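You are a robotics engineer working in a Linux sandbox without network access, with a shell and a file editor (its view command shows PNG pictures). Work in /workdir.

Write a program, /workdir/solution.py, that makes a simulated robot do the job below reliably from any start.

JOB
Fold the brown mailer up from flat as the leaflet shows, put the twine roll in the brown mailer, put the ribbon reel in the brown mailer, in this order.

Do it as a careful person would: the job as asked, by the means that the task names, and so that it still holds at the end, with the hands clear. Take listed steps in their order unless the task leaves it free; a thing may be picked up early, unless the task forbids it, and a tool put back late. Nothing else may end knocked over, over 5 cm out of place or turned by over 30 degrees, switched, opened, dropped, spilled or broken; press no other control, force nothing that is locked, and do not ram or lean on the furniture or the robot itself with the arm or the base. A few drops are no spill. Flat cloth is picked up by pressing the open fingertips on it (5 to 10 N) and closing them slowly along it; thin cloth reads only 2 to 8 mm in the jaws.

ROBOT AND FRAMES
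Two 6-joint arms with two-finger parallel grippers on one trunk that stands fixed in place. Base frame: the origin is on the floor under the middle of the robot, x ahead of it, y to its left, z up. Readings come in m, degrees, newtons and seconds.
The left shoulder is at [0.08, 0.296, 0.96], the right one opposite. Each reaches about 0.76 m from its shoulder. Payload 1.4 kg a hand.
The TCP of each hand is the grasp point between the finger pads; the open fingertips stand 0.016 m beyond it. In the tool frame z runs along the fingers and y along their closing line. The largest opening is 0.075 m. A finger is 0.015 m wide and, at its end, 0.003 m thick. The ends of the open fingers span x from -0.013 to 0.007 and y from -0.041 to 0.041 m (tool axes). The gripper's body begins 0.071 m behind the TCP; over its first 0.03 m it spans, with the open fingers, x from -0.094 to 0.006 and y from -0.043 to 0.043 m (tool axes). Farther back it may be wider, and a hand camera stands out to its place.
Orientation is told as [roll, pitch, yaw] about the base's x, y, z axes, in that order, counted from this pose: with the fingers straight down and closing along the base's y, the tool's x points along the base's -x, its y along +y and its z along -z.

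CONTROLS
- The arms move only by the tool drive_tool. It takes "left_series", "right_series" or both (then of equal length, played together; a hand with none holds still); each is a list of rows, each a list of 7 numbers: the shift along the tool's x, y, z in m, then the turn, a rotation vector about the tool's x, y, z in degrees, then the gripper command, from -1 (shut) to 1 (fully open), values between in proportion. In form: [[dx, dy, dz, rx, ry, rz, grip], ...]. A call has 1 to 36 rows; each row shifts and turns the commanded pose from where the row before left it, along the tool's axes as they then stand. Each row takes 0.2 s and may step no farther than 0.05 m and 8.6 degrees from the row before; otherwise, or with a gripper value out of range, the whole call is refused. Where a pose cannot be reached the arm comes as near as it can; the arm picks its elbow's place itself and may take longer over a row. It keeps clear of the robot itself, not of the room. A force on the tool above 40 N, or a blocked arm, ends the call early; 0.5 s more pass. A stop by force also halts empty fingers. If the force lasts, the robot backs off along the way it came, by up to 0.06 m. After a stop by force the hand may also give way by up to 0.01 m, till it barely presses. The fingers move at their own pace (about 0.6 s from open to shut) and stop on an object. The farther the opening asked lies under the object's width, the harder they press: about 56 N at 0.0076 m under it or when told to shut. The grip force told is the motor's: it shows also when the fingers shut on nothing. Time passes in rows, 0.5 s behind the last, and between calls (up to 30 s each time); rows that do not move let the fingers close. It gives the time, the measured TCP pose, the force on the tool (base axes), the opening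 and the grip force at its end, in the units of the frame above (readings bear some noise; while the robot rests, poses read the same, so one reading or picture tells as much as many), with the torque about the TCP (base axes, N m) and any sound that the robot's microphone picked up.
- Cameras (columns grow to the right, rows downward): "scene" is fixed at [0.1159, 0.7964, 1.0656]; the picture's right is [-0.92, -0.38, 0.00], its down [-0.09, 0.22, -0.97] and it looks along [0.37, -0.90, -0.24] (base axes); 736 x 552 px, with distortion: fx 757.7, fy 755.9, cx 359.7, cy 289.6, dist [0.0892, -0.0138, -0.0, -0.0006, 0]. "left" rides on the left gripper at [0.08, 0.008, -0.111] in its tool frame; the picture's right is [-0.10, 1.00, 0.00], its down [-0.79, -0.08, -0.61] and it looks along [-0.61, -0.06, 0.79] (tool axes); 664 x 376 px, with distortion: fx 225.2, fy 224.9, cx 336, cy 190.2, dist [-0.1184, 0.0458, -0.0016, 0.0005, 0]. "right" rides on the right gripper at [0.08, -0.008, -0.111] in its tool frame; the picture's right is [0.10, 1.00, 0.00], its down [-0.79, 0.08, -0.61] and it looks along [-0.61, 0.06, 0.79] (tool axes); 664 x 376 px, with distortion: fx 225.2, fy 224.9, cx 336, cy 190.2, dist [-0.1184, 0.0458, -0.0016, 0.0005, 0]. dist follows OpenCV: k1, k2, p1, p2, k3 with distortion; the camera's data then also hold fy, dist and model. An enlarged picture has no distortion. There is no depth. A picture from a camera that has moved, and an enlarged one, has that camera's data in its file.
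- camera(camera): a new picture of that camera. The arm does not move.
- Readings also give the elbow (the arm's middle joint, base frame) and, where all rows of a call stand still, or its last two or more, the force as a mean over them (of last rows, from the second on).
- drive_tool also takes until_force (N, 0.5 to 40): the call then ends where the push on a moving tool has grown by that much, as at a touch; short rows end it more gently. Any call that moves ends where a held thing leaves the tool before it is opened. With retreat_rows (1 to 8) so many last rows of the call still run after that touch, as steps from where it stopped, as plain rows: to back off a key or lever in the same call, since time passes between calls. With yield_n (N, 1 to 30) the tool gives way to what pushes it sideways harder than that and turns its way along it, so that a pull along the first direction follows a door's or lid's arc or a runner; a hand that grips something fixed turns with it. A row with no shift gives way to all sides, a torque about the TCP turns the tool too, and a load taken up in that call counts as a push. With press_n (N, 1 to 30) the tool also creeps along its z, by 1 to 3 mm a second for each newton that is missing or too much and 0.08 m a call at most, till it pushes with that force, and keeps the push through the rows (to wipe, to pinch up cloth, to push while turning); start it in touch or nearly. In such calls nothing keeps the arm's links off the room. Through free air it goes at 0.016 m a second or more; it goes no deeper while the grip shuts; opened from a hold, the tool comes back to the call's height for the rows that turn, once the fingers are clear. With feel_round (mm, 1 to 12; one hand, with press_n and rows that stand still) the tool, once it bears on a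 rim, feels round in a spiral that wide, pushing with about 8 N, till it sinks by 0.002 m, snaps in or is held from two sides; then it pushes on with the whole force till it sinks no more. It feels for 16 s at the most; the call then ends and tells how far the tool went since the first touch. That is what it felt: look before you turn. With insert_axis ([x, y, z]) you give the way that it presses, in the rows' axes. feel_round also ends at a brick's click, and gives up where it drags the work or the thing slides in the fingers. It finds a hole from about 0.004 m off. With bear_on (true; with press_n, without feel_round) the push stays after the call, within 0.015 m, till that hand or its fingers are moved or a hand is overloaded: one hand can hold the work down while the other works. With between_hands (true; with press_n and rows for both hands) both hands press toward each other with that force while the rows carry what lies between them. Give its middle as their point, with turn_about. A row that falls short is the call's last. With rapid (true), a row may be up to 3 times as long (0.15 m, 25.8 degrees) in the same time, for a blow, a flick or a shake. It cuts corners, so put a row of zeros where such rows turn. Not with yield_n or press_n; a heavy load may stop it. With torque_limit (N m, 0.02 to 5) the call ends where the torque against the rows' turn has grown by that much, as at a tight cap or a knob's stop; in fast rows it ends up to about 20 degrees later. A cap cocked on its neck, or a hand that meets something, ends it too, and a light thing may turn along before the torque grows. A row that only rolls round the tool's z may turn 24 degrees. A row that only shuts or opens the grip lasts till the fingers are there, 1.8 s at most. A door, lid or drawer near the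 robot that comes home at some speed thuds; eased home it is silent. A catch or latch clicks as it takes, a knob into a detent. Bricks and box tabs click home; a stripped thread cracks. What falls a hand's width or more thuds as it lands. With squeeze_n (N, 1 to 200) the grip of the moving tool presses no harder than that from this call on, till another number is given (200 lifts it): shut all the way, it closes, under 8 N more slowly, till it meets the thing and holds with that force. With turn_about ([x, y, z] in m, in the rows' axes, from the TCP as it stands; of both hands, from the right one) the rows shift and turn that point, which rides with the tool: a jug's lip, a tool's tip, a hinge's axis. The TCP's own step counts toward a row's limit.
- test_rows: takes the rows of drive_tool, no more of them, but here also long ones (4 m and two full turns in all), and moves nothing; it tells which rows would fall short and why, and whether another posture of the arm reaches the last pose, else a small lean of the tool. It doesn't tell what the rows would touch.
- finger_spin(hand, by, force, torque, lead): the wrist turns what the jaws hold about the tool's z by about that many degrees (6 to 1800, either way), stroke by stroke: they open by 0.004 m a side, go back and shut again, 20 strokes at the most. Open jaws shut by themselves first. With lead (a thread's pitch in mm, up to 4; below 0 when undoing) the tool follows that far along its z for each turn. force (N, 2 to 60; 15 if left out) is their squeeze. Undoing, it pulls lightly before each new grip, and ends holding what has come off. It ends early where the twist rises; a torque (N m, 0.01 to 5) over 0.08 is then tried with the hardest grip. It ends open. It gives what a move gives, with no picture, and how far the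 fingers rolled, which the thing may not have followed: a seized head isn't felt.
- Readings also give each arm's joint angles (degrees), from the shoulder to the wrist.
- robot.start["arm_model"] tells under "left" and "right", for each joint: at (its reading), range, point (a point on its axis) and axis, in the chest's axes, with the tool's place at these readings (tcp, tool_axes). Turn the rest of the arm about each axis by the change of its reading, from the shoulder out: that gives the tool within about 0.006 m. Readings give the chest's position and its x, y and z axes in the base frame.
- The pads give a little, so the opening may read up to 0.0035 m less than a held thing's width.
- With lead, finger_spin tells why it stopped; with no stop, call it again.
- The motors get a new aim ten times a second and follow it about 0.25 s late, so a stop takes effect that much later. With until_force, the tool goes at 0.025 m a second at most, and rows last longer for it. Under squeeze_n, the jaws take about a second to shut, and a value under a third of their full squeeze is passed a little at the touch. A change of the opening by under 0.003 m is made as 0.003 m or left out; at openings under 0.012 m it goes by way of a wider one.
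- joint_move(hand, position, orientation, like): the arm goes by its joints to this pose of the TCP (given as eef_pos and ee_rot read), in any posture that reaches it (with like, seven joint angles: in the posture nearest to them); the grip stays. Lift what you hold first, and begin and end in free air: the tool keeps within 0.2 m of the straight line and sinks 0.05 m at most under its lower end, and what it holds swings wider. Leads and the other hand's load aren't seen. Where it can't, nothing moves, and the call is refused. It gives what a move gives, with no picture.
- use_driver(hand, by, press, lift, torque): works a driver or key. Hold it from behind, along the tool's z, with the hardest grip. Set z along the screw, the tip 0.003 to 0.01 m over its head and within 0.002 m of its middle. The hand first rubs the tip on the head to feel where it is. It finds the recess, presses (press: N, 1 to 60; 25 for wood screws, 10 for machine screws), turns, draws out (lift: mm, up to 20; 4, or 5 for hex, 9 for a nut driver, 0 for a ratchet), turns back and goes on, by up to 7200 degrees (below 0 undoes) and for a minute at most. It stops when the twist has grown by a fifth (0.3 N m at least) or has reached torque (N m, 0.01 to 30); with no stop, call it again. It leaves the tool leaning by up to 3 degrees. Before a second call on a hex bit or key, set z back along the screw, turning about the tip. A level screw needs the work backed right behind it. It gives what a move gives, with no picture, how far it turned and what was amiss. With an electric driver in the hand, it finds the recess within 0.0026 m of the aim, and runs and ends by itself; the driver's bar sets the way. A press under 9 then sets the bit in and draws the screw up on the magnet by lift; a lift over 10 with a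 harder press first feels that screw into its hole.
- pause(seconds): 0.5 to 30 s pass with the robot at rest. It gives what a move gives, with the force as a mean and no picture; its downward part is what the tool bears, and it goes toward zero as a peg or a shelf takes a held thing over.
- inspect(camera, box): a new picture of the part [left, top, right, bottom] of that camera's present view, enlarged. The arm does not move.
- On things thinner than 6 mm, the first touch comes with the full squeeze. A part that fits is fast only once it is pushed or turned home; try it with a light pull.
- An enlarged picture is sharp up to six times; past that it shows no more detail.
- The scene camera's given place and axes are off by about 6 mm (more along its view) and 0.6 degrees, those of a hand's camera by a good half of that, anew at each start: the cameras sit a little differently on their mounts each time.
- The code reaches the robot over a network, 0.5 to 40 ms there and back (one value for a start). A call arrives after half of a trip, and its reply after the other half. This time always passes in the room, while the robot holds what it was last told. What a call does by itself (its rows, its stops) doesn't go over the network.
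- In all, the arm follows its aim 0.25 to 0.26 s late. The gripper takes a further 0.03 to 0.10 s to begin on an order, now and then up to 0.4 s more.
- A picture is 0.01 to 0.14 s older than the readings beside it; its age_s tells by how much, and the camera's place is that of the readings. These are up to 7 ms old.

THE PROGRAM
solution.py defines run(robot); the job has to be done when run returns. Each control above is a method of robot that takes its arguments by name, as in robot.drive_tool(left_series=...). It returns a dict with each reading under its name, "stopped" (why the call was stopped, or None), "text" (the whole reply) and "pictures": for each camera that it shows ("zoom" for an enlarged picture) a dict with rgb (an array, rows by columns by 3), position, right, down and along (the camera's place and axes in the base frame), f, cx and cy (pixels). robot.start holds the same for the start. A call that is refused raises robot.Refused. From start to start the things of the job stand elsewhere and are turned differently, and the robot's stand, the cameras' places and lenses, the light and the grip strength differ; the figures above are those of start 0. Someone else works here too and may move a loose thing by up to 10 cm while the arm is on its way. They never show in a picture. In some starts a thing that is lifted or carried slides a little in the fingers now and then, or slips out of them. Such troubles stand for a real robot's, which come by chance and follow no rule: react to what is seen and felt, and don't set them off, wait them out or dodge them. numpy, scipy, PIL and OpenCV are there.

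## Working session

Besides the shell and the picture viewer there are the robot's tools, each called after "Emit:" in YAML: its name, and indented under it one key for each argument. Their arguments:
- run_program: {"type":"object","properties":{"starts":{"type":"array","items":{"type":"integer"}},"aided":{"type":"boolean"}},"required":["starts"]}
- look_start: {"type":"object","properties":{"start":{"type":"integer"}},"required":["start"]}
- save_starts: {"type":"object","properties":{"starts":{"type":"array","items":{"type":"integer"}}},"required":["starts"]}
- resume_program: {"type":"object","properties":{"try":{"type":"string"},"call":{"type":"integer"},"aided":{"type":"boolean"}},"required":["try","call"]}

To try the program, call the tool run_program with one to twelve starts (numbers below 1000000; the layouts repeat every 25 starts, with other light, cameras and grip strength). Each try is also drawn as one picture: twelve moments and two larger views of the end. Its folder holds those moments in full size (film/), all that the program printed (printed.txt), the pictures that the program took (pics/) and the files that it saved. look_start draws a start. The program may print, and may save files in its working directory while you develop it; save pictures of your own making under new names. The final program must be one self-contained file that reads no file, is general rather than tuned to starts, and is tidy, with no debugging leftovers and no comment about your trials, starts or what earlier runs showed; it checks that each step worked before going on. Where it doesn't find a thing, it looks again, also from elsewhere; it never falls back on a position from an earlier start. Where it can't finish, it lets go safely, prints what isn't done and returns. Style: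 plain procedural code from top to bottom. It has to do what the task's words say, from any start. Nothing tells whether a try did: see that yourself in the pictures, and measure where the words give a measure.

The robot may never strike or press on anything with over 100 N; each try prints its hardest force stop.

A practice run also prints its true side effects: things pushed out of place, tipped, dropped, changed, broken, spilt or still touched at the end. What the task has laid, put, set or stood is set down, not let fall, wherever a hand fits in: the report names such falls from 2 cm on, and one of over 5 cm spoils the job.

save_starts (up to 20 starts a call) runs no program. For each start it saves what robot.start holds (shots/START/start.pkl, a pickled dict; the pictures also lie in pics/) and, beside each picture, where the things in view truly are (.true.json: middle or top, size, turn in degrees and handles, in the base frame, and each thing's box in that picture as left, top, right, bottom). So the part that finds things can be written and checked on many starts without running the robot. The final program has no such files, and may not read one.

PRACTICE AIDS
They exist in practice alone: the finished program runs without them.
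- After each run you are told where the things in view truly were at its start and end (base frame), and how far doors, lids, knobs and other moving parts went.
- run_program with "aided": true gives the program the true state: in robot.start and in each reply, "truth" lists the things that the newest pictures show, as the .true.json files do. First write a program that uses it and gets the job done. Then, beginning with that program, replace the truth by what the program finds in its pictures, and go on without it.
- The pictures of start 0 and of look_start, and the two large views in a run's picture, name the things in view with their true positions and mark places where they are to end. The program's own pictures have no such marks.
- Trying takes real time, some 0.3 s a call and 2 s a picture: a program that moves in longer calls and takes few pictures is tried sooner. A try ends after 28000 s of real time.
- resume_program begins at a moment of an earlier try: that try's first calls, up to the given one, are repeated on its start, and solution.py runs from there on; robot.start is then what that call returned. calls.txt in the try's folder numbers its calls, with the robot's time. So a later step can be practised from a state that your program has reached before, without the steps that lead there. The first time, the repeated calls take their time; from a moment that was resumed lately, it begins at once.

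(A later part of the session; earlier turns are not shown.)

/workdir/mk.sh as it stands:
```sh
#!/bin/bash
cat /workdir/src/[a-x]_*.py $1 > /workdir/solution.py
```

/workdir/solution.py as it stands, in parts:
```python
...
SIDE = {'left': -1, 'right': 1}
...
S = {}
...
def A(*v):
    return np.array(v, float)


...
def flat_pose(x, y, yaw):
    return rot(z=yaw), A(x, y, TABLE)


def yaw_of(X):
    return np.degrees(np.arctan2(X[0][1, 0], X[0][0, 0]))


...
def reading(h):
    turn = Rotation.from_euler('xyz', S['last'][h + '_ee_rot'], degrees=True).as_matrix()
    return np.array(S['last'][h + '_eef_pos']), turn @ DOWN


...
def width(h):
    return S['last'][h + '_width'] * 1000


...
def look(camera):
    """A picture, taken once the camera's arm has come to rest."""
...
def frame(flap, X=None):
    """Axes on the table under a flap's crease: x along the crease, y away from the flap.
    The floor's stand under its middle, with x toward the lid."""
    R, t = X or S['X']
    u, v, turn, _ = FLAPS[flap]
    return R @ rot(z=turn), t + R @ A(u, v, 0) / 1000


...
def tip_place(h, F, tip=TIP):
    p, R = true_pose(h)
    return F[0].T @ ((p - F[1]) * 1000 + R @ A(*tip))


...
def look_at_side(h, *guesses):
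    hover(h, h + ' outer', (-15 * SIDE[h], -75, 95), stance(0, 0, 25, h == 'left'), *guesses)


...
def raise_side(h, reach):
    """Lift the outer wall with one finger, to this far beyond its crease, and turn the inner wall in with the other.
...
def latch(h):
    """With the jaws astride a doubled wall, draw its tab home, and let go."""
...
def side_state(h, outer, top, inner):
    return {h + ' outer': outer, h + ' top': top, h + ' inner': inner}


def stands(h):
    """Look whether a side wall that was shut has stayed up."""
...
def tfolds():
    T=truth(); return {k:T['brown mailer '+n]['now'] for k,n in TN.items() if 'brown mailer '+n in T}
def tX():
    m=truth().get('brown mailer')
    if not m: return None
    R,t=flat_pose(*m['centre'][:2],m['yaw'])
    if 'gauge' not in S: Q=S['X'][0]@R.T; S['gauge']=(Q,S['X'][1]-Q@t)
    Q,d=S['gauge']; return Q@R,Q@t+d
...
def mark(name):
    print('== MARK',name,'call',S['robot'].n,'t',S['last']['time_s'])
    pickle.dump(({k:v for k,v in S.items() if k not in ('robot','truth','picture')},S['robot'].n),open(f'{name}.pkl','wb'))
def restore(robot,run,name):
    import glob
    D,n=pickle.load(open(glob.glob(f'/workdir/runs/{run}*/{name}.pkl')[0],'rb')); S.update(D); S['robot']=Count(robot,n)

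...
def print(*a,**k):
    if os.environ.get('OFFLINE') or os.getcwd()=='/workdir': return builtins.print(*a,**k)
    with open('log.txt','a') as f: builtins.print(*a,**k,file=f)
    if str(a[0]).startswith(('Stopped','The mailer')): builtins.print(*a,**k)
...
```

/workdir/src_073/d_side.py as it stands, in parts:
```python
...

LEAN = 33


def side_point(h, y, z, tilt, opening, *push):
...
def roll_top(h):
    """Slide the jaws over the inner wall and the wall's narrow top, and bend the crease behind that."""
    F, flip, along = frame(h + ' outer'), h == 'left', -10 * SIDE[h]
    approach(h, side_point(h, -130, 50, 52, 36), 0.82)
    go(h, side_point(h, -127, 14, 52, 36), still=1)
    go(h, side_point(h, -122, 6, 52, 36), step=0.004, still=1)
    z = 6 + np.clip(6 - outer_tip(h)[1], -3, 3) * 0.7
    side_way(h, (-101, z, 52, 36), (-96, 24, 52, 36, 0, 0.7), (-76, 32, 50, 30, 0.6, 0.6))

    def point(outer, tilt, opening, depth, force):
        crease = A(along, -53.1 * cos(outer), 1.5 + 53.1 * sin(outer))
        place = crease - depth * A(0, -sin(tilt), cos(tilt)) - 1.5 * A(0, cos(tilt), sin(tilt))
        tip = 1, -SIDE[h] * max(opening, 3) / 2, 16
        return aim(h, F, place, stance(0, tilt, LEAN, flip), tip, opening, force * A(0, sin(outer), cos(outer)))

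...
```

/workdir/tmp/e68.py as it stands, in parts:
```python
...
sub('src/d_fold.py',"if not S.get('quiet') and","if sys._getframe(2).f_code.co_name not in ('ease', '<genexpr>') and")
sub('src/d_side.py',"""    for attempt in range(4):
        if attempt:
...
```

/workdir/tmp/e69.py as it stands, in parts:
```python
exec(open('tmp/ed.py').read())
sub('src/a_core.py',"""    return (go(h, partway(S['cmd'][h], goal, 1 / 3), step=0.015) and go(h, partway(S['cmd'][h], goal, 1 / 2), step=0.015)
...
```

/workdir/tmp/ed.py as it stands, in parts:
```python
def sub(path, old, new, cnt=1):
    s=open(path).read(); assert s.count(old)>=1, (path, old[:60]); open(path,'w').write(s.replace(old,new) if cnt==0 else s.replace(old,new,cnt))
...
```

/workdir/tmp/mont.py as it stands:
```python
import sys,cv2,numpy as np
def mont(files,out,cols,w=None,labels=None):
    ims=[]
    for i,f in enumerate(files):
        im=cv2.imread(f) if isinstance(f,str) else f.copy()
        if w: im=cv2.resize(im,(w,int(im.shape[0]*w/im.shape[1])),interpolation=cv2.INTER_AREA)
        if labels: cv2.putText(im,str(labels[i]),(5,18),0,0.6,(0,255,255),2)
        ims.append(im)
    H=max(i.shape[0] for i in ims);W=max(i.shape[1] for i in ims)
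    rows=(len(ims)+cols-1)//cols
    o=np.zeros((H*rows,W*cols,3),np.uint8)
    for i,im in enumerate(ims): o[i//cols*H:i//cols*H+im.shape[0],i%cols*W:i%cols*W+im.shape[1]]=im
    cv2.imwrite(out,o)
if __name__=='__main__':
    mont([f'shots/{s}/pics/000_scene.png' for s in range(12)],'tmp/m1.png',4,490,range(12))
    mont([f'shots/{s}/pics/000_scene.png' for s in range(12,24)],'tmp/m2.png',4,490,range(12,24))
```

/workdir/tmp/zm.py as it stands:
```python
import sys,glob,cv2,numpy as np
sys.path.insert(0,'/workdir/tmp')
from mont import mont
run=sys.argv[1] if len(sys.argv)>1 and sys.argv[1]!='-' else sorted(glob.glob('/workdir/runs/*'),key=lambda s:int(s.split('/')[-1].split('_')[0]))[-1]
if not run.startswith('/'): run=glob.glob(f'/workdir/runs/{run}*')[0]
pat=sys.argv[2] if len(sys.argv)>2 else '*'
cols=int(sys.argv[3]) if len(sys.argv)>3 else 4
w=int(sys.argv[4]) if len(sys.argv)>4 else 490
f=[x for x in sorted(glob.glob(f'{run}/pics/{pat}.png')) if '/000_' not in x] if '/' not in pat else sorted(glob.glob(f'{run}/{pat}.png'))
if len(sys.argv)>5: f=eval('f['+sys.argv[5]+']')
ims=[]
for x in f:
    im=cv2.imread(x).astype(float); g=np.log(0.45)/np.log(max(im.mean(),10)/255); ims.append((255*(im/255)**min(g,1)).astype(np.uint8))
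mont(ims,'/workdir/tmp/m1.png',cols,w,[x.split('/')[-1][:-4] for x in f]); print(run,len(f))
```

```bash
cd /workdir && awk 'NR>=530 && NR<=730 {printf "%s:%.1f%s ", $1, $2-p, ($4=="drive_tool"?"":"("$4")"); } {p=$2}' runs/075_start412/calls.txt; echo; cat runs/075_start412/pics/602_right.json; ls runs/075_start412/film; ls runs/075_start424/pics | grep png | tr '\n' ' '
```

```text
530:1.4 531:1.3 532:1.9 533:1.4 534:0.9 535:1.7 536:1.1 537:1.3 538:1.4 539:1.3 540:1.3 541:1.1 542:0.9 543:4.5(pause) 544:3.3 545:1.2 546:1.1 547:1.3 548:0.9 549:1.0(pause) 550:0.0(camera) 551:2.6 552:1.3 553:0.9 554:1.1 555:1.3 556:1.4 557:1.3 558:1.3 559:1.5 560:1.7 561:2.2 562:1.2 563:2.1 564:1.5 565:1.6 566:1.5 567:1.3 568:2.1 569:1.2 570:1.9 571:1.1 572:1.9 573:1.1 574:1.7 575:2.1 576:1.8 577:2.1 578:1.3 579:1.3 580:1.7 581:2.1 582:1.3 583:1.9 584:1.1 585:2.0 586:1.1 587:2.1 588:1.3 589:2.4 590:2.1 591:1.8 592:2.1 593:1.1 594:1.3 595:1.7 596:1.6 597:1.3 598:2.6 599:1.1 600:1.9 601:2.1 602:1.7 603:2.1 604:1.4 605:1.3 606:1.7 607:2.1 608:1.1 609:1.9 610:1.1 611:2.3 612:1.2 613:2.1 614:1.1 615:2.1 616:2.1 617:1.7 618:2.2 619:1.1 620:1.7 621:0.7 622:1.1 623:0.8 624:1.0(pause) 625:0.0(camera) 626:1.0 627:1.0(pause) 628:0.0(camera) 629:2.7 630:1.1 631:0.9 632:1.2 633:1.3 634:1.3 635:1.6 636:1.6 637:1.6 638:1.5 639:2.0 640:1.1 641:1.9 642:1.6 643:1.5 644:1.3 645:1.9 646:1.1 647:1.9 648:1.1 649:1.8 650:1.1 651:1.7 652:2.1 653:1.7 654:2.1 655:1.3 656:1.4 657:1.7 658:1.5 659:1.6 660:1.1 661:1.9 662:1.1 663:2.2 664:1.3 665:1.9 666:1.1 667:1.9 668:2.1 669:1.7 670:2.2 671:1.1 672:1.3 673:2.4 674:1.3 675:2.1 676:1.1 677:1.9 678:1.1 679:1.9 680:1.2 681:2.1 682:2.1 683:1.7 684:2.1 685:1.3 686:1.4 687:1.7 688:1.5 689:1.1 690:2.4 691:1.3 692:2.0 693:1.1 694:2.1 695:1.1 696:2.1 697:2.1 698:1.8 699:2.1 700:1.1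 701:1.7 702:0.7 703:1.1 704:0.8 705:1.0(pause) 706:0.0(camera) 707:1.0 708:1.0(pause) 709:0.0(camera) 710:2.7 711:1.1 712:1.0 713:1.1 714:1.3 715:1.3 716:1.5 717:1.8 718:1.5 719:1.5 720:1.5 721:1.1 722:1.9 723:1.6 724:1.5 725:1.1 726:1.9 727:1.3 728:1.9 729:1.1 730:2.0 
{"position": [0.3172, -0.1828, 0.9179], "right": [-0.0284, 0.999, -0.0365], "down": [0.5089, 0.0459, 0.8595], "along": [0.8604, 0.0058, -0.5097], "f": 225.2, "cx": 336.0, "cy": 190.2, "fy": 224.9, "dist": [-0.1184, 0.0458, -0.0016, 0.0005, 0], "model": "radial", "age_s": 0.03}00_0s.png
01_36s.png
02_84s.png
03_118s.png
04_193s.png
05_310s.png
06_502s.png
07_664s.png
08_827s.png
09_967s.png
10_1192s.png
11_1428s.png
000_left.png 000_right.png 000_scene.png 003_scene.png 004_scene.png 008_left.png 012_left.png 016_left.png 019_left.png 023_left.png 026_left.png 030_left.png 035_left.png 038_left.png 042_left.png 045_left.png 049_left.png 055_right.png 060_right.png 063_right.png 067_right.png 070_right.png 075_right.png 080_right.png 083_right.png 088_right.png 092_right.png 095_right.png 100_right.png 103_scene.png 108_left.png 112_left.png 118_right.png 122_right.png 128_right.png 133_right.png 138_right.png 143_right.png 155_right.png 163_left.png 181_right.png 190_left.png 204_left.png 219_left.png 233_left.png 248_left.png 293_left.png 300_right.png 313_right.png 354_left.png 359_left.png 372_left.png 378_left.png 391_left.png 398_left.png 402_left.png 411_left.png 415_left.png 418_left.png 428_left.png 433_right.png 447_right.png 460_right.png 467_left.png 479_left.png 492_left.png 505_right.png 528_right.png 546_left.png 568_left.png 571_left.png 591_right.png 603_right.png 630_right.png 718_right.png 734_right.png 762_right.png 783_left.png 810_left.png 856_left.png 871_left.png 875_left.png 878_left.png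 891_left.png 898_right.png 902_right.png 905_right.png 918_right.png 
```

```bash
cd /workdir && cat > tmp/r412.py <<'EOF'

def run(robot):
    restore(robot,'076_start412','clamped'); S['last']=robot.start; S['truth']=None
    h='right'; S['cmd'][h]=reading(h); S['unsure'].add(h); S['grip'][h]=75.
    S['folds'].update(side_state(h,14,52,15))
    pic=look(h); S['X']=flat_pose(*tX()[1][:2],yaw_of(tX())); print(tfolds())
    print('left tip',tip_place('left',frame('floor'),(1,0,16)), width('left'))
    look_at_side(h)
    print(tfolds())
    for k in range(2):
        if raise_side(h,3+k): latch(h)
        up=stands(h); print(up,tfolds())
        mark(f'try{k}')
        if up: break
EOF
./mk.sh tmp/r412.py && python3 -m py_compile solution.py; grep -n "S\['truth'\]" src/*.py | head
```

```text
src/b_vis.py:189:    S['truth'] = reply.get('truth')  # DEV
src/x_dbg.py:45:    if S.get('truth'): T={t['name']:t for t in S['truth']}; S['last']['truth']=S['truth']; S['truth']=None
```

Emit:
resume_program:
  try: "075_start412"
  call: 550
  aided: true

```text
start 412: the program ran to its end; ended at 1046 s after 139 calls; force stops 0; side effects: box left back ear is still touched; picture: runs/077_start412/film.png
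truly, at the start (base frame, m): brown mailer middle [0.514, 0.12, 0.741], turned 52.0 degrees; twine roll middle [0.568, 0.309, 0.759], turned -20.0 degrees; brown mailer inside top [0.511, 0.123, 0.743], turned 52.0 degrees; ribbon reel middle [0.563, -0.144, 0.75], turned 29.0 degrees; brown mailer tuck flap middle [0.334, 0.259, 0.741], turned to -0.0 degrees (shut 90.0, open 0.0); brown mailer right lid wing middle [0.45, 0.291, 0.741], turned to 0.0 degrees (shut 90.0, open 0.0); wooden tray middle [0.515, 0.595, 0.754], turned -90.0 degrees; brown mailer lid middle [0.392, 0.214, 0.741], turned to -0.0 degrees (shut 90.0, open 0.0)
truly, at the end (base frame, m): brown mailer middle [0.467, -0.009, 0.742], turned -96.0 degrees; twine roll middle [0.647, 0.333, 0.759], turned -20.0 degrees; brown mailer inside top [0.471, -0.009, 0.743], turned -96.0 degrees; ribbon reel middle [0.625, -0.208, 0.75], turned 29.0 degrees; brown mailer left back ear middle [0.506, 0.071, 0.768], turned to 92.4 degrees (shut 90.0, open 0.0); brown mailer left front ear middle [0.446, 0.078, 0.767], turned to 92.5 degrees (shut 90.0, open 0.0); brown mailer left outer wall middle [0.479, 0.105, 0.742], turned to 0.9 degrees (shut 90.0, open 0.0); brown mailer left wall top middle [0.482, 0.135, 0.742], turned to 0.6 degrees (shut 90.0, open 0.0); brown mailer left lid wing middle [0.533, 0.081, 0.845], turned to 0.3 degrees (shut 90.0, open 0.0); brown mailer right wall top middle [0.454, -0.13, 0.787], turned to 34.2 degrees (shut 90.0, open 0.0); brown mailer right inner wall middle [0.457, -0.105, 0.798], turned to 76.9 degrees (shut 90.0, open 0.0); brown mailer back wall middle [0.52, -0.014, 0.768], turned to 87.4 degrees (shut 90.0, open 0.0); brown mailer left inner wall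 middle [0.485, 0.163, 0.75], turned to 15.7 degrees (shut 90.0, open 0.0); brown mailer front wall middle [0.415, -0.003, 0.768], turned to 88.6 degrees (shut 90.0, open 0.0); brown mailer right lid wing middle [0.513, -0.11, 0.845], turned to 0.1 degrees (shut 90.0, open 0.0); brown mailer right outer wall middle [0.456, -0.113, 0.763], turned to 51.8 degrees (shut 90.0, open 0.0)
truly, parts that move: brown mailer tuck flap turns from 90 (shut) to 0 (open) degrees: -0 at the start, -0 to 41.6 on the way, 17.2 at the end; brown mailer right lid wing turns from 90 (shut) to 0 (open) degrees: 0 at the start, 0 to 0.5 on the way, 0.1 at the end; brown mailer lid turns from 90 (shut) to 0 (open) degrees: -0 at the start, -6.7 to 12.5 on the way, -0.1 at the end; brown mailer left lid wing turns from 90 (shut) to 0 (open) degrees: 0 at the start, 0 to 0.6 on the way, 0.3 at the end; brown mailer back wall turns from 90 (shut) to 0 (open) degrees: -0 at the start, -0.2 to 126.2 on the way, 87.4 at the end; brown mailer right back ear turns from 90 (shut) to 0 (open) degrees: 0 at the start, 0 to 137.8 on the way, 89.3 at the end; brown mailer left back ear turns from 90 (shut) to 0 (open) degrees: 0 at the start, 0 to 147.3 on the way, 92.4 at the end; brown mailer right outer wall turns from 90 (shut) to 0 (open) degrees: -0 at the start, -0.3 to 90.6 on the way, 51.8 at the end
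```

```bash
cd /workdir && cut -c1-190 runs/077_start412/log.txt
```

```text
{'front': 88.8, 'back': 83.8, 'lid': -0.1, 'left front ear': 92.7, 'left back ear': 92.7, 'left wing': 0.4, 'left outer': 0.4, 'left top': 0.8, 'left inner': 15.7, 'right wing': 0.2, 'right 
left tip [17.59 84.98 24.01] 2.1
  SEE27 right [465, 6] -93 d[2,-3,-2] y-0.0 220 0.94 F87 tuck32 B85 lid-6/-0 ri13/48 li12/16 ro7 rt48/8
{'front': 88.8, 'back': 83.9, 'lid': -0.1, 'left front ear': 92.7, 'left back ear': 92.8, 'left wing': 0.4, 'left outer': 0.4, 'left top': 0.8, 'left inner': 15.7, 'right wing': 0.1, 'right 
  (-62, np.float64(5.0)) w75 [-63.   6.] | lbe93 rfe92 ro12 rt8 ri48 | M[-2,3,0] y0 t0 
  (-50, np.float64(5.0)) w75 [-52.   6.] |  |  
  (-44, 17) w75 [-48.  13.] | ro20 |  
  (-36, 28) w75 [-40.  22.] | ro30 | M[-3,3,0] y-1 t1 
  (-22, 37) w75 [-22.  35.] | B87 lbe95 rbe84 ro52 | M[-5,1,2] y-2 t3 
  (3, 39) w75 [ 5. 41.] | B84 rbe90 ro90 | M[-5,-1,0] y-3 t0 
  (3, 38) w54 [ 6. 38.] | lbe99 ro87 | M[-8,-5,0] y-6 t1 
  (3, 37) w45 [ 6. 37.] | ro90 rt13 ri68 | M[-8,-5,0] y-6 t0 
  (3, 36) w37 [ 6. 40.] | rt18 ri87 |  
  (3, 34) w28 [ 4. 35.] | ro88 ri124 |  
  (3, 25) w28 [ 3. 25.] | ro90 ri135 |  
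  shut 7 w21.6 B84.3 lfe92.7 lbe97.7 lo1.1 lt0.8 rfe91.1 rbe89.9 ro90.4 rt21.9 ri134.5 |  | M[-8,-4,0] y-5 t0  r:[-5,16,25] f[0,2,0]
  shut 12 w18.3 rfe90.3 rt29.4 ri131.9 |  | M[-7,-4,0] y-5 t0  r:[-4,14,24] f[2,4,1]
  shut 25 w12.3 lbe96.8 rt42.7 ri128.2 |  | M[-6,-3,0] y-4 t0  r:[-2,11,25] f[7,8,-1]
  shut 45 w9.0 lbe95.9 rt53.5 ri124.2 |  | M[-5,-1,0] y-3 t1  r:[0,10,26] f[7,5,0]
  eased w9.3 g28  |  | M[-5,-1,0] y-3 t0 
  eased w12.3 g5 rt47.9 |  |  
  eased w9.3 g28 rt53.4 |  | M[-5,0,0] y-3 t0 
  eased w12.0 g4 rt48.6 |  | M[-5,-1,0] y-3 t0 
  down 9 w11.7 g3 rt52.5 ri122.5 |  | M[-5,-1,-1] y-3 t0  r:[-3,9,16] f[1,1,7]
  down 15 w12.0 g3 F88.9 rt55.3 ri121.6 |  | M[-5,-2,-1] y-3 t0  r:[-12,8,1] f[3,1,7]
  again lbe94.9 rfe89.7 rt44.4 ri123.8 |  | M[-4,1,0] y-2 t0  r:[-7,10,21] f[1,2,-2]
  shut 7 w12.3 B84.9 rt48.8 |  |   r:[-7,9,22] f[0,-1,0]
  shut 12 w10.2 rt53.3 ri123.0 |  | M[-4,2,0] y-2 t0  r:[-7,8,22] f[-1,0,0]
  eased w12.0 g3 rt50.3 |  |  
  eased w12.6 g3 rt48.8 ri123.7 |  |  
  eased w12.6 g3  |  |  
  eased w9.0 g20 lbe93.9 rt55.7 ri122.5 |  | M[-3,3,0] y-1 t0 
  down 9 w8.7 g18 rt59.0 ri120.4 |  | M[-3,3,-1] y-1 t0  r:[-6,6,20] f[-2,-1,13]
  down 15 w8.7 g19 rt59.9 ri119.6 |  |   r:[-7,4,19] f[-1,0,19]
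  again ro89.8 rt49.7 ri118.3 |  | M[-3,3,0] y-1 t0  r:[-4,9,23] f[0,1,-2]
  shut 7 w10.8 ro90.5 rt52.4 ri122.6 |  |   r:[-5,7,22] f[0,0,1]
  shut 12 w9.0 rt57.2 ri121.2 |  |   r:[-4,6,22] f[-1,1,1]
  eased w9.3 g8 lbe93.3 |  |  
  down 9 w9.3 g5 rt60.0 ri119.5 |  | M[-3,3,-1] y-1 t0  r:[-5,5,18] f[0,0,10]
  down 15 w9.3 g6  |  |   r:[-8,4,9] f[2,1,11]
  again B85.5 ro89.9 rt48.0 ri120.3 |  | M[-2,4,0] y0 t0  r:[-6,8,22] f[1,1,-3]
  shut 7 w10.2 ro90.5 rt53.4 ri122.7 |  |   r:[-6,6,21] f[0,0,1]
  down 9 w9.6 g5 rt58.3 ri120.4 |  | M[-2,4,-1] y0 t0  r:[-8,5,12] f[2,2,8]
  down 15 w9.6 g3 rt59.8 ri119.5 |  |   r:[-14,3,1] f[2,1,10]
closed 0 | ro52 rt34 ri77 | M[-2,5,0] y0 t0 
  SEE28 right [467, 5] -93 d[3,-2,-2] y-0.1 196 0.95 F88 tuck31 B85 lid-4 ri66/77 li13/16 ro52 rt47/34
False {'front': 88.7, 'back': 85.7, 'left front ear': 92.6, 'left back ear': 92.6, 'left wing': 0.4, 'left outer': 1.0, 'left top': 0.7, 'left inner': 15.7, 'right wing': 0.1, 'right outer':
== MARK try0 call 590 t 942.0
  (-62, np.float64(12.0)) w75 [-61.  12.] | rbe83 | M[-3,2,0] y0 t0 
  (-50, np.float64(12.0)) w75 [-49.  12.] |  |  
  (-44, 17) w75 [-42.  16.] |  |  
  (-36, 28) w75 [-30.  32.] |  |  
  (-22, 37) w75 [-15.  43.] | rbe86 ro70 | M[-3,1,0] y0 t0 
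  (4, 39) w75 [ 5. 41.] | lbe96 rbe90 ro90 | M[-6,-2,0] y-3 t0 
  (4, 38) w60 [ 6. 37.] | lbe98 ro89 | M[-7,-5,0] y-5 t0 
  (4, 37) w45 [ 3. 32.] | rbe88 ro81 | M[-8,-5,0] y-5 t0 
  (4, 36) w34 [ 4. 33.] | rt38 ri89 | M[-8,-5,0] y-6 t0 
  (4, 34) w26 [ 6. 34.] | ro88 rt43 ri104 | M[-8,-5,0] y-5 t0 
  (4, 25) w26 [ 4. 28.] | rt46 ri107 |  
  shut 7 w11.7 B86.1 lbe97.2 rt51.7 ri123.2 |  | M[-7,-4,0] y-5 t0  r:[-5,11,22] f[2,3,1]
  shut 12 w10.2 lbe96.3 rt55.5 ri122.1 |  | M[-6,-3,0] y-4 t0  r:[-3,10,22] f[1,1,1]
  eased w12.0 g4 rt51.9 ri122.7 |  |  
  eased w12.3 g2  |  |  
  eased w9.0 g26 lbe95.2 rt57.0 |  | M[-6,-2,0] y-3 t0 
  eased w8.7 g38 ri122.0 |  | M[-5,-1,0] y-2 t0 
  down 9 w8.7 g38 rt58.3 ri121.1 |  | M[-5,-1,-1] y-2 t0  r:[-1,7,21] f[0,1,13]
  down 15 w8.7 g37  |  |   r:[-2,6,20] f[0,0,18]
  again ro89.8 rt49.8 ri118.8 |  | M[-5,-1,0] y-2 t0  r:[-1,10,23] f[1,1,-1]
  shut 7 w11.1 ro90.5 rt52.3 ri122.8 |  | M[-5,-2,0] y-3 t0  r:[-2,9,23] f[3,2,0]
  shut 12 w9.3 rt56.2 ri122.1 |  | M[-5,-1,0] y-2 t0  r:[-2,8,23] f[2,2,0]
  eased w8.4 g39 lbe94.5 rt57.5 |  |  
  eased w8.7 g34 B86.7 rt56.6 |  | M[-4,-1,0] y-2 t0 
  eased w9.6 g8 ri121.2 |  |  
  down 9 w9.6 g4 rt59.8 ri119.5 |  | M[-4,-1,-1] y-2 t0  r:[-2,6,17] f[1,1,8]
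  down 15 w9.6 g5  |  |   r:[-9,5,3] f[2,2,8]
  again lbe93.1 ro89.9 rt47.5 ri120.8 |  | M[-3,1,0] y-1 t0  r:[-5,9,22] f[1,0,-3]
  shut 7 w11.1 ro90.5 rt51.3 ri123.3 |  |   r:[-5,8,22] f[0,2,0]
  shut 12 w9.3 rt55.9 ri121.8 |  |   r:[-5,7,22] f[1,1,-1]
  eased w11.1 g4 rt52.9 |  |  
  eased w11.4 g2 rt52.0 ri122.5 |  |  
  eased w8.4 g35 rt56.7 |  |  
  eased w8.4 g41  |  |  
  down 9 w8.4 g41 rt57.6 ri121.8 |  | M[-3,1,-1] y-1 t0  r:[-6,5,20] f[-2,-1,13]
  down 15 w8.4 g41 rt58.2 ri121.2 |  | M[-3,1,-1] y0 t0  r:[-7,4,20] f[-4,-2,19]
  again ro89.6 rt51.3 ri116.2 |  | M[-3,1,0] y0 t0  r:[-3,8,22] f[0,1,0]
  shut 7 w10.2 ro90.5 rt53.6 ri122.5 |  | M[-3,1,0] y-1 t0  r:[-4,7,22] f[0,1,0]
  down 9 w9.6 g4 rt58.8 ri120.1 |  | M[-3,1,-1] y-1 t0  r:[-6,6,14] f[0,0,9]
  down 15 w9.6 g4 rt59.8 ri119.5 |  |   r:[-13,4,1] f[1,1,9]
closed 0 | ro52 rt34 ri77 | M[-2,2,0] y0 t0 
  SEE29 right [467, 6] -93 d[2,-2,-2] y-0.0 176 0.89 F88 tuck30 B87 lid-4 ri66/77 li16 ro51 rt47/34
False {'front': 88.6, 'back': 87.4, 'left front ear': 92.5, 'left back ear': 92.4, 'left wing': 0.3, 'left outer': 0.9, 'left top': 0.6, 'left inner': 15.7, 'right wing': 0.1, 'right outer':
== MARK try1 call 656 t 1045.9
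```

```bash
cd /workdir && cat > tmp/roll.py <<'EOF'
import re,sys,glob
rows=[]
for d in sorted(sum([glob.glob(f'runs/{r}_start*') for r in sys.argv[1].split(',')],[])):
    try: L=open(d+'/log.txt').read().split('\n')
    except: continue
    st={}; M=[0,0,0]; y=0; rec=None; see=None
    for l in L:
        if 'SEE' in l:
            m=re.search(r'd\[(-?\d+),(-?\d+),(-?\d+)\]',l); see=m.groups() if m else None; continue
        p=l.split('|')
        if len(p)<3: continue
        for k,v in re.findall(r'\b([a-zA-Z]+)(-?\d+\.?\d*)',p[0]+' '+p[1]):
            if k in ('ro','rt','ri','lo','lt','li'): st[k]=float(v)
        m=re.search(r'M\[(-?\d+),(-?\d+),(-?\d+)\] y(-?\d+)',p[2])
        if m: M=[int(x) for x in m.groups()[:3]]; y=int(m.group(4))
        if l.startswith('  (-101'): M0=M[0]; ds=[]
        if l.startswith('  deep'): ds.append(re.search(r' d(-?[\d.]+)',l).group(1))
        if l.startswith('  clamped'):
            h=re.search(r' ([lr]):\[',l).group(1); rec=dict(h=h,d=float(re.search(r' d(-?[\d.]+)',l).group(1)),u=M[0],u0=M0,y=y,o=st.get(h+'o'),ds=ds)
        if l.startswith('  roll 3 -16') and rec: rec.update(t1=st.get(rec['h']+'t'),i1=st.get(rec['h']+'i'),u1=M[0],w=re.search(r'w([\d.]+)',l).group(1),tip=re.search(r':\[(.*?)\]',l).group(1))
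        if l.startswith('top |') and rec:
            rec.update(t=st.get(rec['h']+'t'),i=st.get(rec['h']+'i')); s=1 if rec['h']=='r' else -1
            rows.append((rec['h'],rec['d']+s*rec['u'],d[5:],rec)); rec=None
for h in 'rl':
    R=sorted([r for r in rows if r[0]==h],key=lambda r:r[1])
    for r in R[:14]+R[-6:]:
        c=r[3]; print(h,f'{r[1]:5.1f}',r[2],'d',c['d'],'u',c['u0'],c['u'],c['u1'],'y',c['y'],'o',c['o'],'ds',*c['ds'],'| max',c['t1'],c['i1'],c['w'],c['tip'],'| end',c['t'],c['i'])
    print(len(R), 'median',R[len(R)//2][1])
EOF
python3 tmp/roll.py 070,072,073,076,067,066,065
```

```text
r  -4.9 066_start116 d 3.1 u -4 -8 -8 y -4 o 23.0 ds -2.8 0.1 0.4 | max 84.0 20.0 3.6 -14,-48,2 | end 48.0 17.0
r  -4.9 067_start139 d 3.1 u -3 -8 -8 y -4 o 22.0 ds -3.5 -1.1 -0.1 | max 76.0 29.0 3.7 -15,-48,5 | end 42.0 19.0
r  -4.7 066_start106 d 2.3 u -3 -7 -8 y -3 o 22.0 ds -3.2 -1.2 0.7 | max 84.0 21.0 3.6 -14,-46,5 | end 47.0 17.0
r  -4.5 067_start106 d 3.5 u -3 -8 -8 y -4 o 22.0 ds -2.4 -1.2 0.9 | max 84.0 21.0 3.6 -15,-45,5 | end 48.0 16.0
r  -4.5 072_start300 d 3.5 u -2 -8 -8 y -5 o 21.0 ds -0.3 3.1 3.1 | max 86.0 18.0 3.7 -13,-48,2 | end 49.0 14.0
r  -4.3 067_start125 d 2.7 u -2 -7 -8 y -5 o 20.0 ds -2.4 1.0 1.3 | max 76.0 30.0 4.0 -15,-48,5 | end 42.0 16.0
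r  -4.2 072_start316 d 4.8 u -4 -9 -9 y -4 o 23.0 ds -1.3 -0.2 0.6 | max 88.0 17.0 3.5 -13,-45,1 | end 49.0 16.0
r  -4.0 067_start130 d 4.0 u -3 -8 -8 y -4 o 20.0 ds -3.8 -1.2 0.6 | max 86.0 18.0 3.2 -15,-47,4 | end 48.0 15.0
r  -3.8 072_start323 d 3.2 u -2 -7 -7 y -4 o 26.0 ds -1.6 2.4 2.5 | max 89.0 16.0 3.2 -12,-47,3 | end 50.0 14.0
r  -3.7 066_start119 d 3.3 u -3 -7 -7 y -3 o 22.0 ds -2.1 0.1 1.0 | max 89.0 17.0 3.2 -11,-48,3 | end 50.0 13.0
r  -3.6 066_start118 d 3.4 u -2 -7 -7 y -4 o 23.0 ds -1.0 1.6 2.1 | max 88.0 17.0 3.2 -13,-48,3 | end 50.0 13.0
r  -3.6 073_start311 d 3.4 u -2 -7 -7 y -3 o 21.0 ds -4.1 -3.0 -0.2 | max 86.0 20.0 3.4 -12,-50,3 | end 48.0 16.0
r  -3.5 067_start121 d 3.5 u -3 -7 -7 y -3 o 24.0 ds -2.7 0.7 1.3 | max 85.0 20.0 3.5 -10,-48,3 | end 48.0 13.0
r  -3.5 072_start318 d 2.5 u -2 -6 -6 y -4 o 23.0 ds -1.7 2.1 2.0 | max 90.0 15.0 3.4 -13,-47,3 | end 51.0 14.0
r  -1.0 073_start321 d 5.0 u -2 -6 -7 y -4 o 24.0 ds -3.7 -1.6 3.3 | max 93.0 12.0 3.1 -12,-48,5 | end 53.0 15.0
r  -0.8 070_start219 d 3.2 u 1 -4 -5 y -3 o 22.0 ds -3.3 0.1 0.8 | max 89.0 18.0 3.2 -10,-47,3 | end 50.0 14.0
r  -0.7 073_start307 d 5.3 u 1 -6 -6 y -4 o 21.0 ds -2.9 -1.7 0.6 | max 82.0 23.0 3.7 -12,-47,3 | end 46.0 17.0
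r  -0.7 073_start310 d 4.3 u 1 -5 -5 y -4 o 25.0 ds -4.5 -3.6 1.6 | max 94.0 10.0 3.0 -15,-48,3 | end 54.0 13.0
r  -0.2 073_start324 d 3.8 u -1 -4 -5 y -4 o 22.0 ds -3.2 -2.0 2.3 | max 87.0 18.0 3.2 -12,-47,3 | end 49.0 15.0
r   0.2 067_start149 d 5.2 u -2 -5 -5 y -4 o 24.0 ds -2.8 0.6 0.8 | max 92.0 13.0 3.2 -13,-49,4 | end 52.0 14.0
50 median -2.7
l  -2.2 067_start132 d 0.8 u 3 3 3 y 0 o 27.0 ds -9.9 -7.2 -4.7 | max 85.0 20.0 3.2 10,-51,2 | end 48.0 16.0
l  -1.6 066_start112 d 0.4 u 2 2 2 y 0 o 20.0 ds -9.7 -7.6 -5.3 | max 94.0 11.0 2.6 7,-50,5 | end 54.0 16.0
l  -1.2 067_start127 d 1.8 u 2 3 2 y 0 o 23.0 ds -10.0 -6.4 -3.8 | max 82.0 24.0 3.6 9,-52,2 | end 46.0 18.0
l  -1.0 073_start315 d 1.0 u 2 2 2 y 0 o 22.0 ds -8.4 -6.2 -5.1 | max 84.0 21.0 3.3 12,-52,3 | end 47.0 16.0
l   0.5 066_start119 d 1.5 u -2 1 1 y 0 o 24.0 ds -11.3 -8.2 -3.9 | max 97.0 8.0 3.0 6,-51,5 | end 55.0 15.0
l   0.6 072_start316 d 2.6 u -4 2 1 y 0 o 25.0 ds -8.2 -6.7 -1.6 | max 89.0 17.0 3.2 7,-52,4 | end 50.0 13.0
l   0.9 067_start147 d 2.9 u 2 2 2 y 0 o 27.0 ds -8.5 -5.2 -4.2 | max 93.0 12.0 2.8 8,-51,2 | end 53.0 15.0
l   0.9 073_start321 d 2.9 u 2 2 2 y 0 o 30.0 ds -2.0 0.6 1.4 | max 88.0 18.0 3.1 11,-53,2 | end 50.0 14.0
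l   1.0 066_start118 d 3.0 u 2 2 2 y 1 o 30.0 ds -5.7 -2.3 1.8 | max 95.0 10.0 2.9 8,-52,3 | end 54.0 12.0
l   1.1 072_start309 d 4.1 u 2 3 3 y 0 o 29.0 ds -4.3 -0.8 0.5 | max 99.0 5.0 2.6 6,-51,4 | end 56.0 10.0
l   1.2 066_start101 d 3.2 u -1 2 1 y -1 o 24.0 ds -6.8 -5.1 -2.4 | max 98.0 7.0 3.0 6,-51,3 | end 56.0 13.0
l   1.2 072_start301 d 4.2 u 2 3 2 y 0 o 32.0 ds -2.2 2.0 2.0 | max 93.0 13.0 3.0 9,-51,2 | end 53.0 13.0
l   1.3 072_start320 d 3.3 u 2 2 2 y 0 o 23.0 ds -5.9 -4.9 -4.3 | max 99.0 4.0 2.8 8,-50,3 | end 56.0 13.0
l   1.6 067_start106 d 3.6 u 1 2 2 y 0 o 28.0 ds -4.2 -1.9 -0.4 | max 87.0 18.0 3.0 9,-52,3 | end 49.0 15.0
l   3.9 066_start120 d 4.9 u -3 1 1 y 0 o 30.0 ds -4.7 -1.7 0.9 | max 88.0 18.0 3.2 8,-51,3 | end 50.0 15.0
l   4.2 067_start130 d 4.2 u -2 0 0 y 0 o 26.0 ds -6.8 -5.3 -1.3 | max 96.0 9.0 2.9 7,-51,3 | end 54.0 13.0
l   4.3 072_start308 d 4.3 u -4 0 0 y -1 o 28.0 ds -6.9 -2.6 0.7 | max 90.0 15.0 3.2 8,-53,3 | end 50.0 15.0
l   4.8 067_start139 d 5.8 u -2 1 1 y 0 o 32.0 ds -6.2 -3.1 0.9 | max 91.0 14.0 2.9 7,-52,4 | end 52.0 14.0
l   5.1 073_start310 d 5.1 u -2 0 0 y 0 o 32.0 ds -3.7 -0.2 0.9 | max 85.0 22.0 3.4 9,-52,3 | end 48.0 15.0
l   7.5 066_start110 d 4.5 u -3 -3 -3 y 0 o 29.0 ds -3.9 -0.4 1.2 | max 94.0 11.0 2.9 6,-52,2 | end 53.0 13.0
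49 median 2.4000000000000004
```

```bash
cd /workdir && python3 tmp/zm.py 075_start424 '*' 4 490 '-24:-4'
```

```text
/workdir/runs/075_start424 20
```

View /workdir/tmp/m1.png

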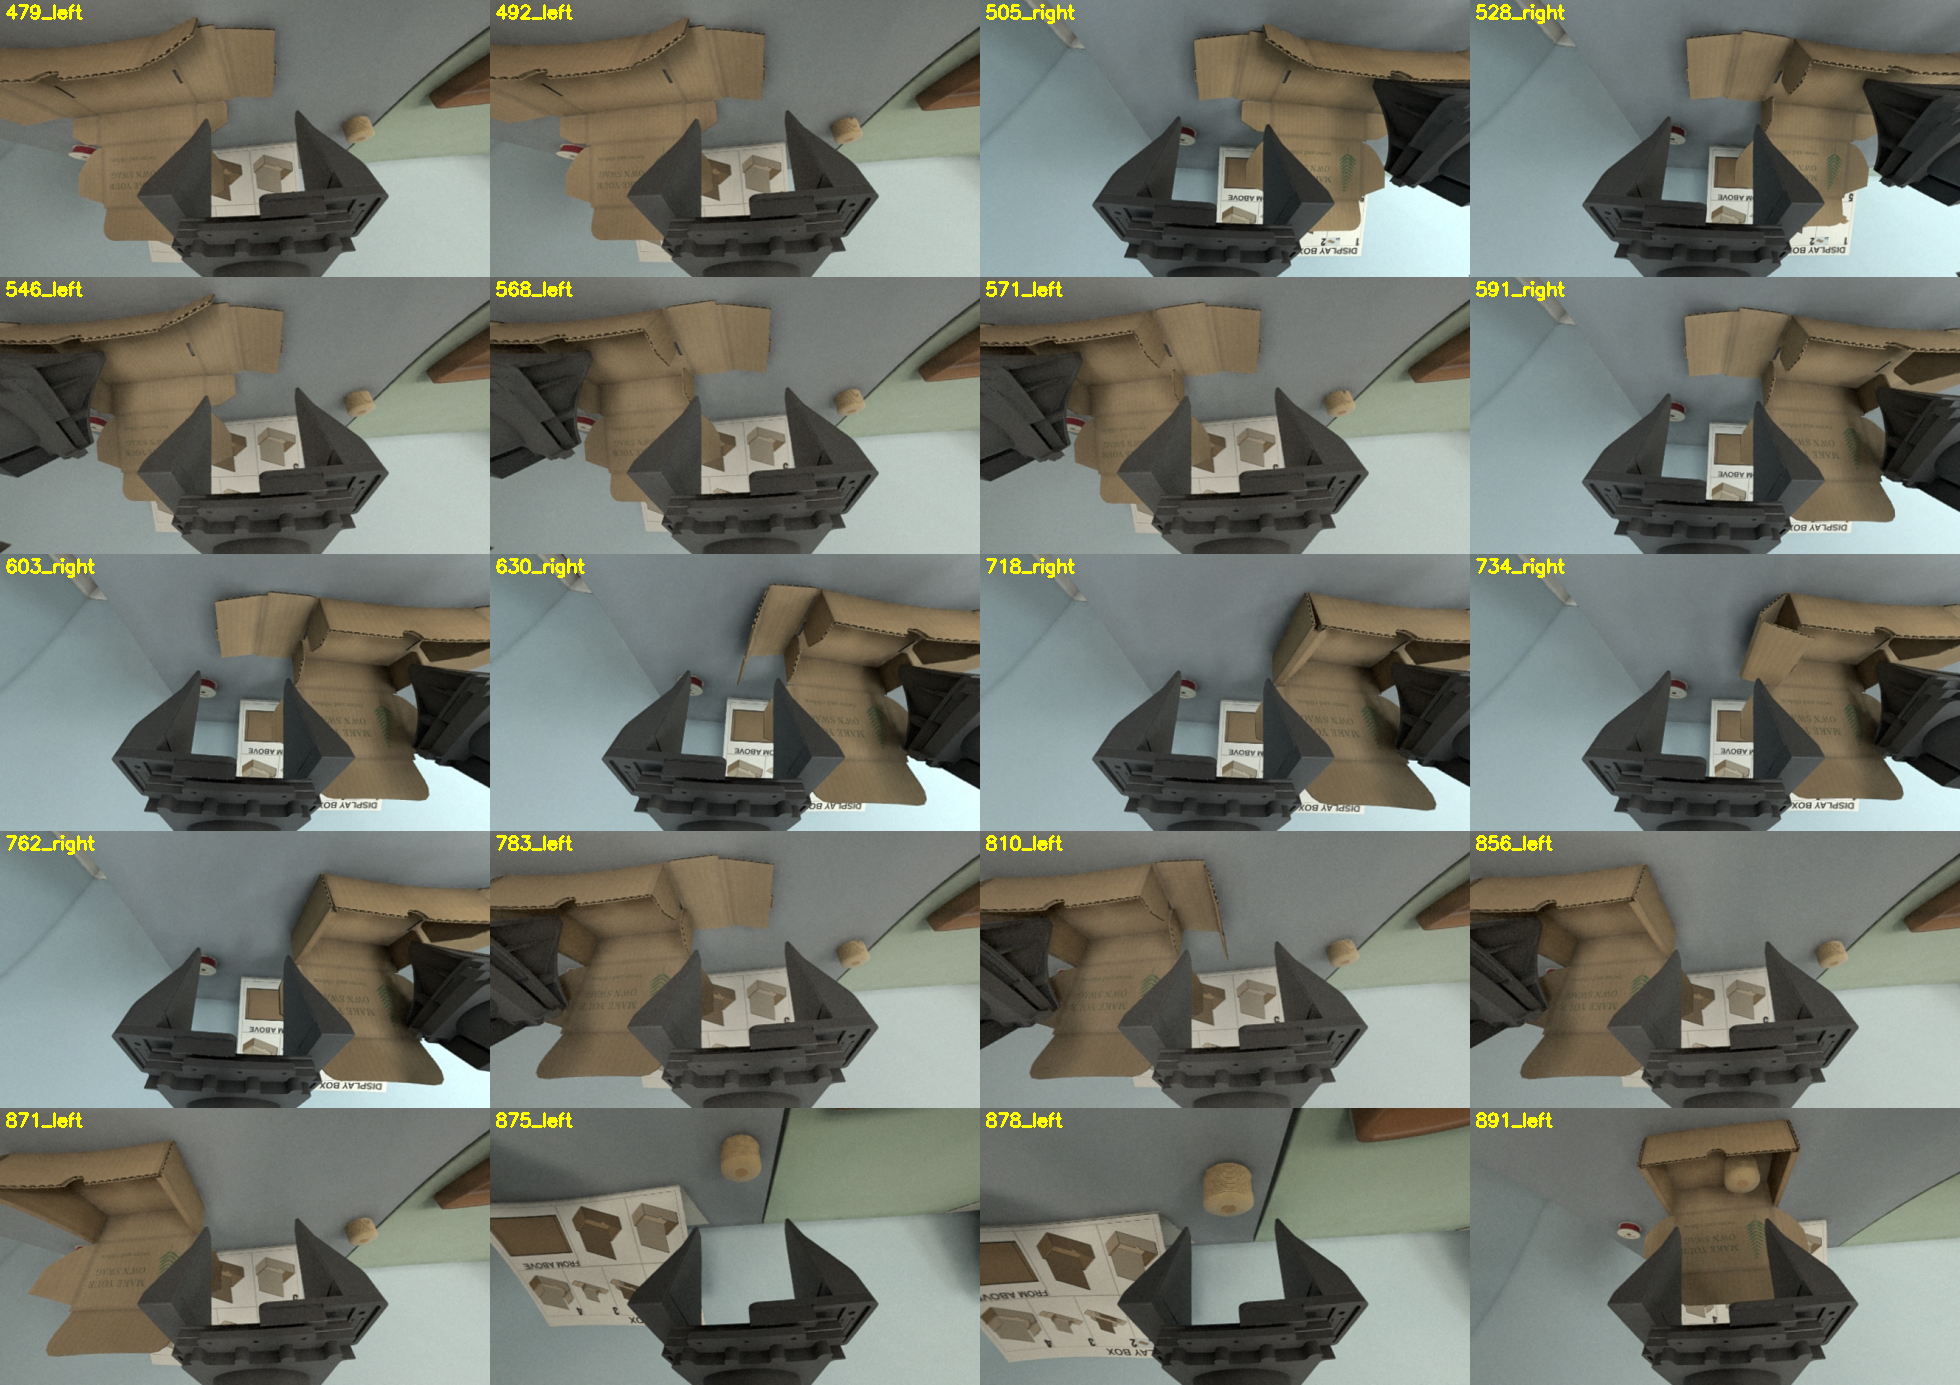

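```bash
cd /workdir && python3 - <<'EOF'
exec(open('tmp/ed.py').read())
sub('src/d_side.py','''    """Slide the jaws over the inner wall and the wall's narrow top, and bend the crease behind that."""
    F, flip, along = frame(h + ' outer'), h == 'left', -10 * SIDE[h]
''','''    """Slide the jaws over the inner wall and the wall's narrow top, and bend the crease behind that.
    A mailer that is pinned only by an ear gives way as the wall is lifted, so the jaws go that much deeper."""
    F, flip, along = frame(h + ' outer'), h == 'left', -10 * SIDE[h]
    if 'ear held at' in S:
        F = F[0], F[1] + F[0] @ A(0, GIVE, 0) / 1000
''')
sub('src/d_side.py','LEAN = 33\n','LEAN = 33\nGIVE = 5\n')
EOF
grep -n camera runs/075_start412/calls.txt | awk -F: '$1>490 && $1<560'
cat > tmp/r412.py <<'EOF'

GIVE=__G__
def run(robot):
    restore(robot,'076_start412','clamped'); S['last']=robot.start; S['truth']=None
    h='right'; S['cmd'][h]=reading(h); S['unsure'].add(h); S['grip'][h]=75.
    pic=look(h); S['X']=flat_pose(*tX()[1][:2],yaw_of(tX()))
    print('GIVE',GIVE)
    look_at_side(h)
    roll_top(h)
    look_at_side(h)
EOF
sed 's/__G__/0/' tmp/r412.py > tmp/r.py && ./mk.sh tmp/r.py && python3 -m py_compile solution.py
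```

```text
492:492 755.3 s camera
512:512 782.1 s camera
524:524 798.4 s camera
550:550 835.7 s camera
```

Emit:
resume_program:
  try: "075_start412"
  call: 524
  aided: true

```text
start 412: the program ran to its end; ended at 841 s after 34 calls; force stops 0; side effects: box left back ear is still touched; picture: runs/078_start412/film.png
truly, at the start (base frame, m): brown mailer middle [0.514, 0.12, 0.741], turned 52.0 degrees; twine roll middle [0.568, 0.309, 0.759], turned -20.0 degrees; brown mailer inside top [0.511, 0.123, 0.743], turned 52.0 degrees; ribbon reel middle [0.563, -0.144, 0.75], turned 29.0 degrees; brown mailer tuck flap middle [0.334, 0.259, 0.741], turned to -0.0 degrees (shut 90.0, open 0.0); brown mailer right lid wing middle [0.45, 0.291, 0.741], turned to 0.0 degrees (shut 90.0, open 0.0); wooden tray middle [0.515, 0.595, 0.754], turned -90.0 degrees; brown mailer lid middle [0.392, 0.214, 0.741], turned to -0.0 degrees (shut 90.0, open 0.0)
truly, at the end (base frame, m): brown mailer middle [0.465, -0.008, 0.742], turned -96.0 degrees; twine roll middle [0.647, 0.333, 0.759], turned -20.0 degrees; brown mailer inside top [0.469, -0.008, 0.743], turned -96.0 degrees; ribbon reel middle [0.625, -0.208, 0.75], turned 29.0 degrees; brown mailer left back ear middle [0.506, 0.072, 0.769], turned to 92.7 degrees (shut 90.0, open 0.0); brown mailer left front ear middle [0.445, 0.079, 0.767], turned to 92.7 degrees (shut 90.0, open 0.0); brown mailer left outer wall middle [0.478, 0.106, 0.742], turned to 0.5 degrees (shut 90.0, open 0.0); brown mailer left wall top middle [0.481, 0.136, 0.742], turned to 0.8 degrees (shut 90.0, open 0.0); brown mailer right inner wall middle [0.449, -0.163, 0.779], turned to 46.5 degrees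 (shut 90.0, open 0.0); brown mailer left lid wing middle [0.538, 0.081, 0.845], turned to 0.4 degrees (shut 90.0, open 0.0); brown mailer back wall middle [0.519, -0.014, 0.768], turned to 83.9 degrees (shut 90.0, open 0.0); brown mailer left inner wall middle [0.484, 0.164, 0.75], turned to 15.7 degrees (shut 90.0, open 0.0); brown mailer right wall top middle [0.45, -0.151, 0.754], turned to 9.4 degrees (shut 90.0, open 0.0); brown mailer right lid wing middle [0.517, -0.11, 0.845], turned to 0.1 degrees (shut 90.0, open 0.0); brown mailer front wall middle [0.414, -0.002, 0.768], turned to 88.8 degrees (shut 90.0, open 0.0); brown mailer lid middle [0.527, -0.015, 0.844], turned to -0.1 degrees (shut 90.0, open 0.0)
truly, parts that move: brown mailer tuck flap turns from 90 (shut) to 0 (open) degrees: -0 at the start, -0 to 41.6 on the way, 17.2 at the end; brown mailer right lid wing turns from 90 (shut) to 0 (open) degrees: 0 at the start, 0 to 0.5 on the way, 0.1 at the end; brown mailer lid turns from 90 (shut) to 0 (open) degrees: -0 at the start, -6.7 to 12.5 on the way, -0.1 at the end; brown mailer left lid wing turns from 90 (shut) to 0 (open) degrees: 0 at the start, 0 to 0.6 on the way, 0.4 at the end; brown mailer back wall turns from 90 (shut) to 0 (open) degrees: -0 at the start, -0.2 to 126.2 on the way, 83.9 at the end; brown mailer right back ear turns from 90 (shut) to 0 (open) degrees: 0 at the start, 0 to 137.8 on the way, 81.6 at the end; brown mailer left back ear turns from 90 (shut) to 0 (open) degrees: 0 at the start, 0 to 147.3 on the way, 92.7 at the end; brown mailer right outer wall turns from 90 (shut) to 0 (open) degrees: -0 at the start, -0.3 to 31.1 on the way, 14.6 at the end
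```

```bash
cd /workdir && cut -c1-150 runs/078_start412/log.txt; sed 's/__G__/5/' tmp/r412.py > tmp/r.py && ./mk.sh tmp/r.py
```

```text
GIVE 0
  SEE27 right [470, 1] -90 d[4,-2,-2] y-0.0 229 0.95 F88 tuck29 B84 lid-4 ri18 li12/16
  (-101, np.float64(4.707852050130381)) w36 [-102.    6.] | F89 rfe92 | M[-4,2,0] y0 t0 
  (-96, 24) w36 [-96.  25.] | ro6 rt3 ri22 |  
  (-76, 32) w31 [-79.  29.] | ro9 rt6 ri28 | M[-4,1,0] y0 t0 
  deep w25.8 d-8.1 x4.0 | ro17 rt8 | M[-5,0,0] y-2 t0 
  deep w13.8 d-3.3 x4.0 | lbe92 ro21 rt4 ri22 | M[-7,-1,0] y-3 t0 
  deep w13.8 d0.2 x8.0 | ri20 | M[-7,-2,0] y-3 t0 
  clamped w2.7 d3.9 |  | M[-8,-3,0] y-4 t0  r:[-10,-46,19] f[0,-3,0]
  roll 22 48 w2.7 | ro16 |   r:[-8,-50,16] f[2,2,0]
  roll 10 45 w3.0 | ro6 rt10 ri30 | M[-8,-3,-1] y-4 t0  r:[-11,-53,4] f[3,3,3]
  roll 6 32 w3.0 | lbe94 ro0 rt17 ri41 | M[-9,-4,-1] y-5 t0  r:[-12,-53,-1] f[3,1,1]
  roll 5 18 w3.3 | rt22 ri49 |   r:[-13,-50,1] f[6,0,0]
  roll 4 4 w3.3 | rt24 ri61 |   r:[-13,-50,2] f[1,2,6]
  roll 3 -8 w3.3 | ri73 | M[-8,-4,-1] y-5 t0  r:[-13,-50,2] f[-7,-3,10]
  roll 3 -16 w3.0 | rt22 ri83 | M[-8,-4,0] y-4 t0  r:[-13,-50,3] f[-6,-3,10]
  lifted w2.7 | lbe92 ro31 rt13 ri53 | M[-7,-1,0] y-3 t0  r:[-5,-40,35] f[1,-1,-3]
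top | rt9 ri46 | M[-7,-2,0] y-3 t0  r:[-16,-49,100] f[1,-1,-3]
  SEE28 right [466, 5] -93 d[4,-1,-1] y-0.2 220 0.93 F86 tuck32 B85 lid-6/-0 ri13/46 li12/16 ro8 rt47/9
```

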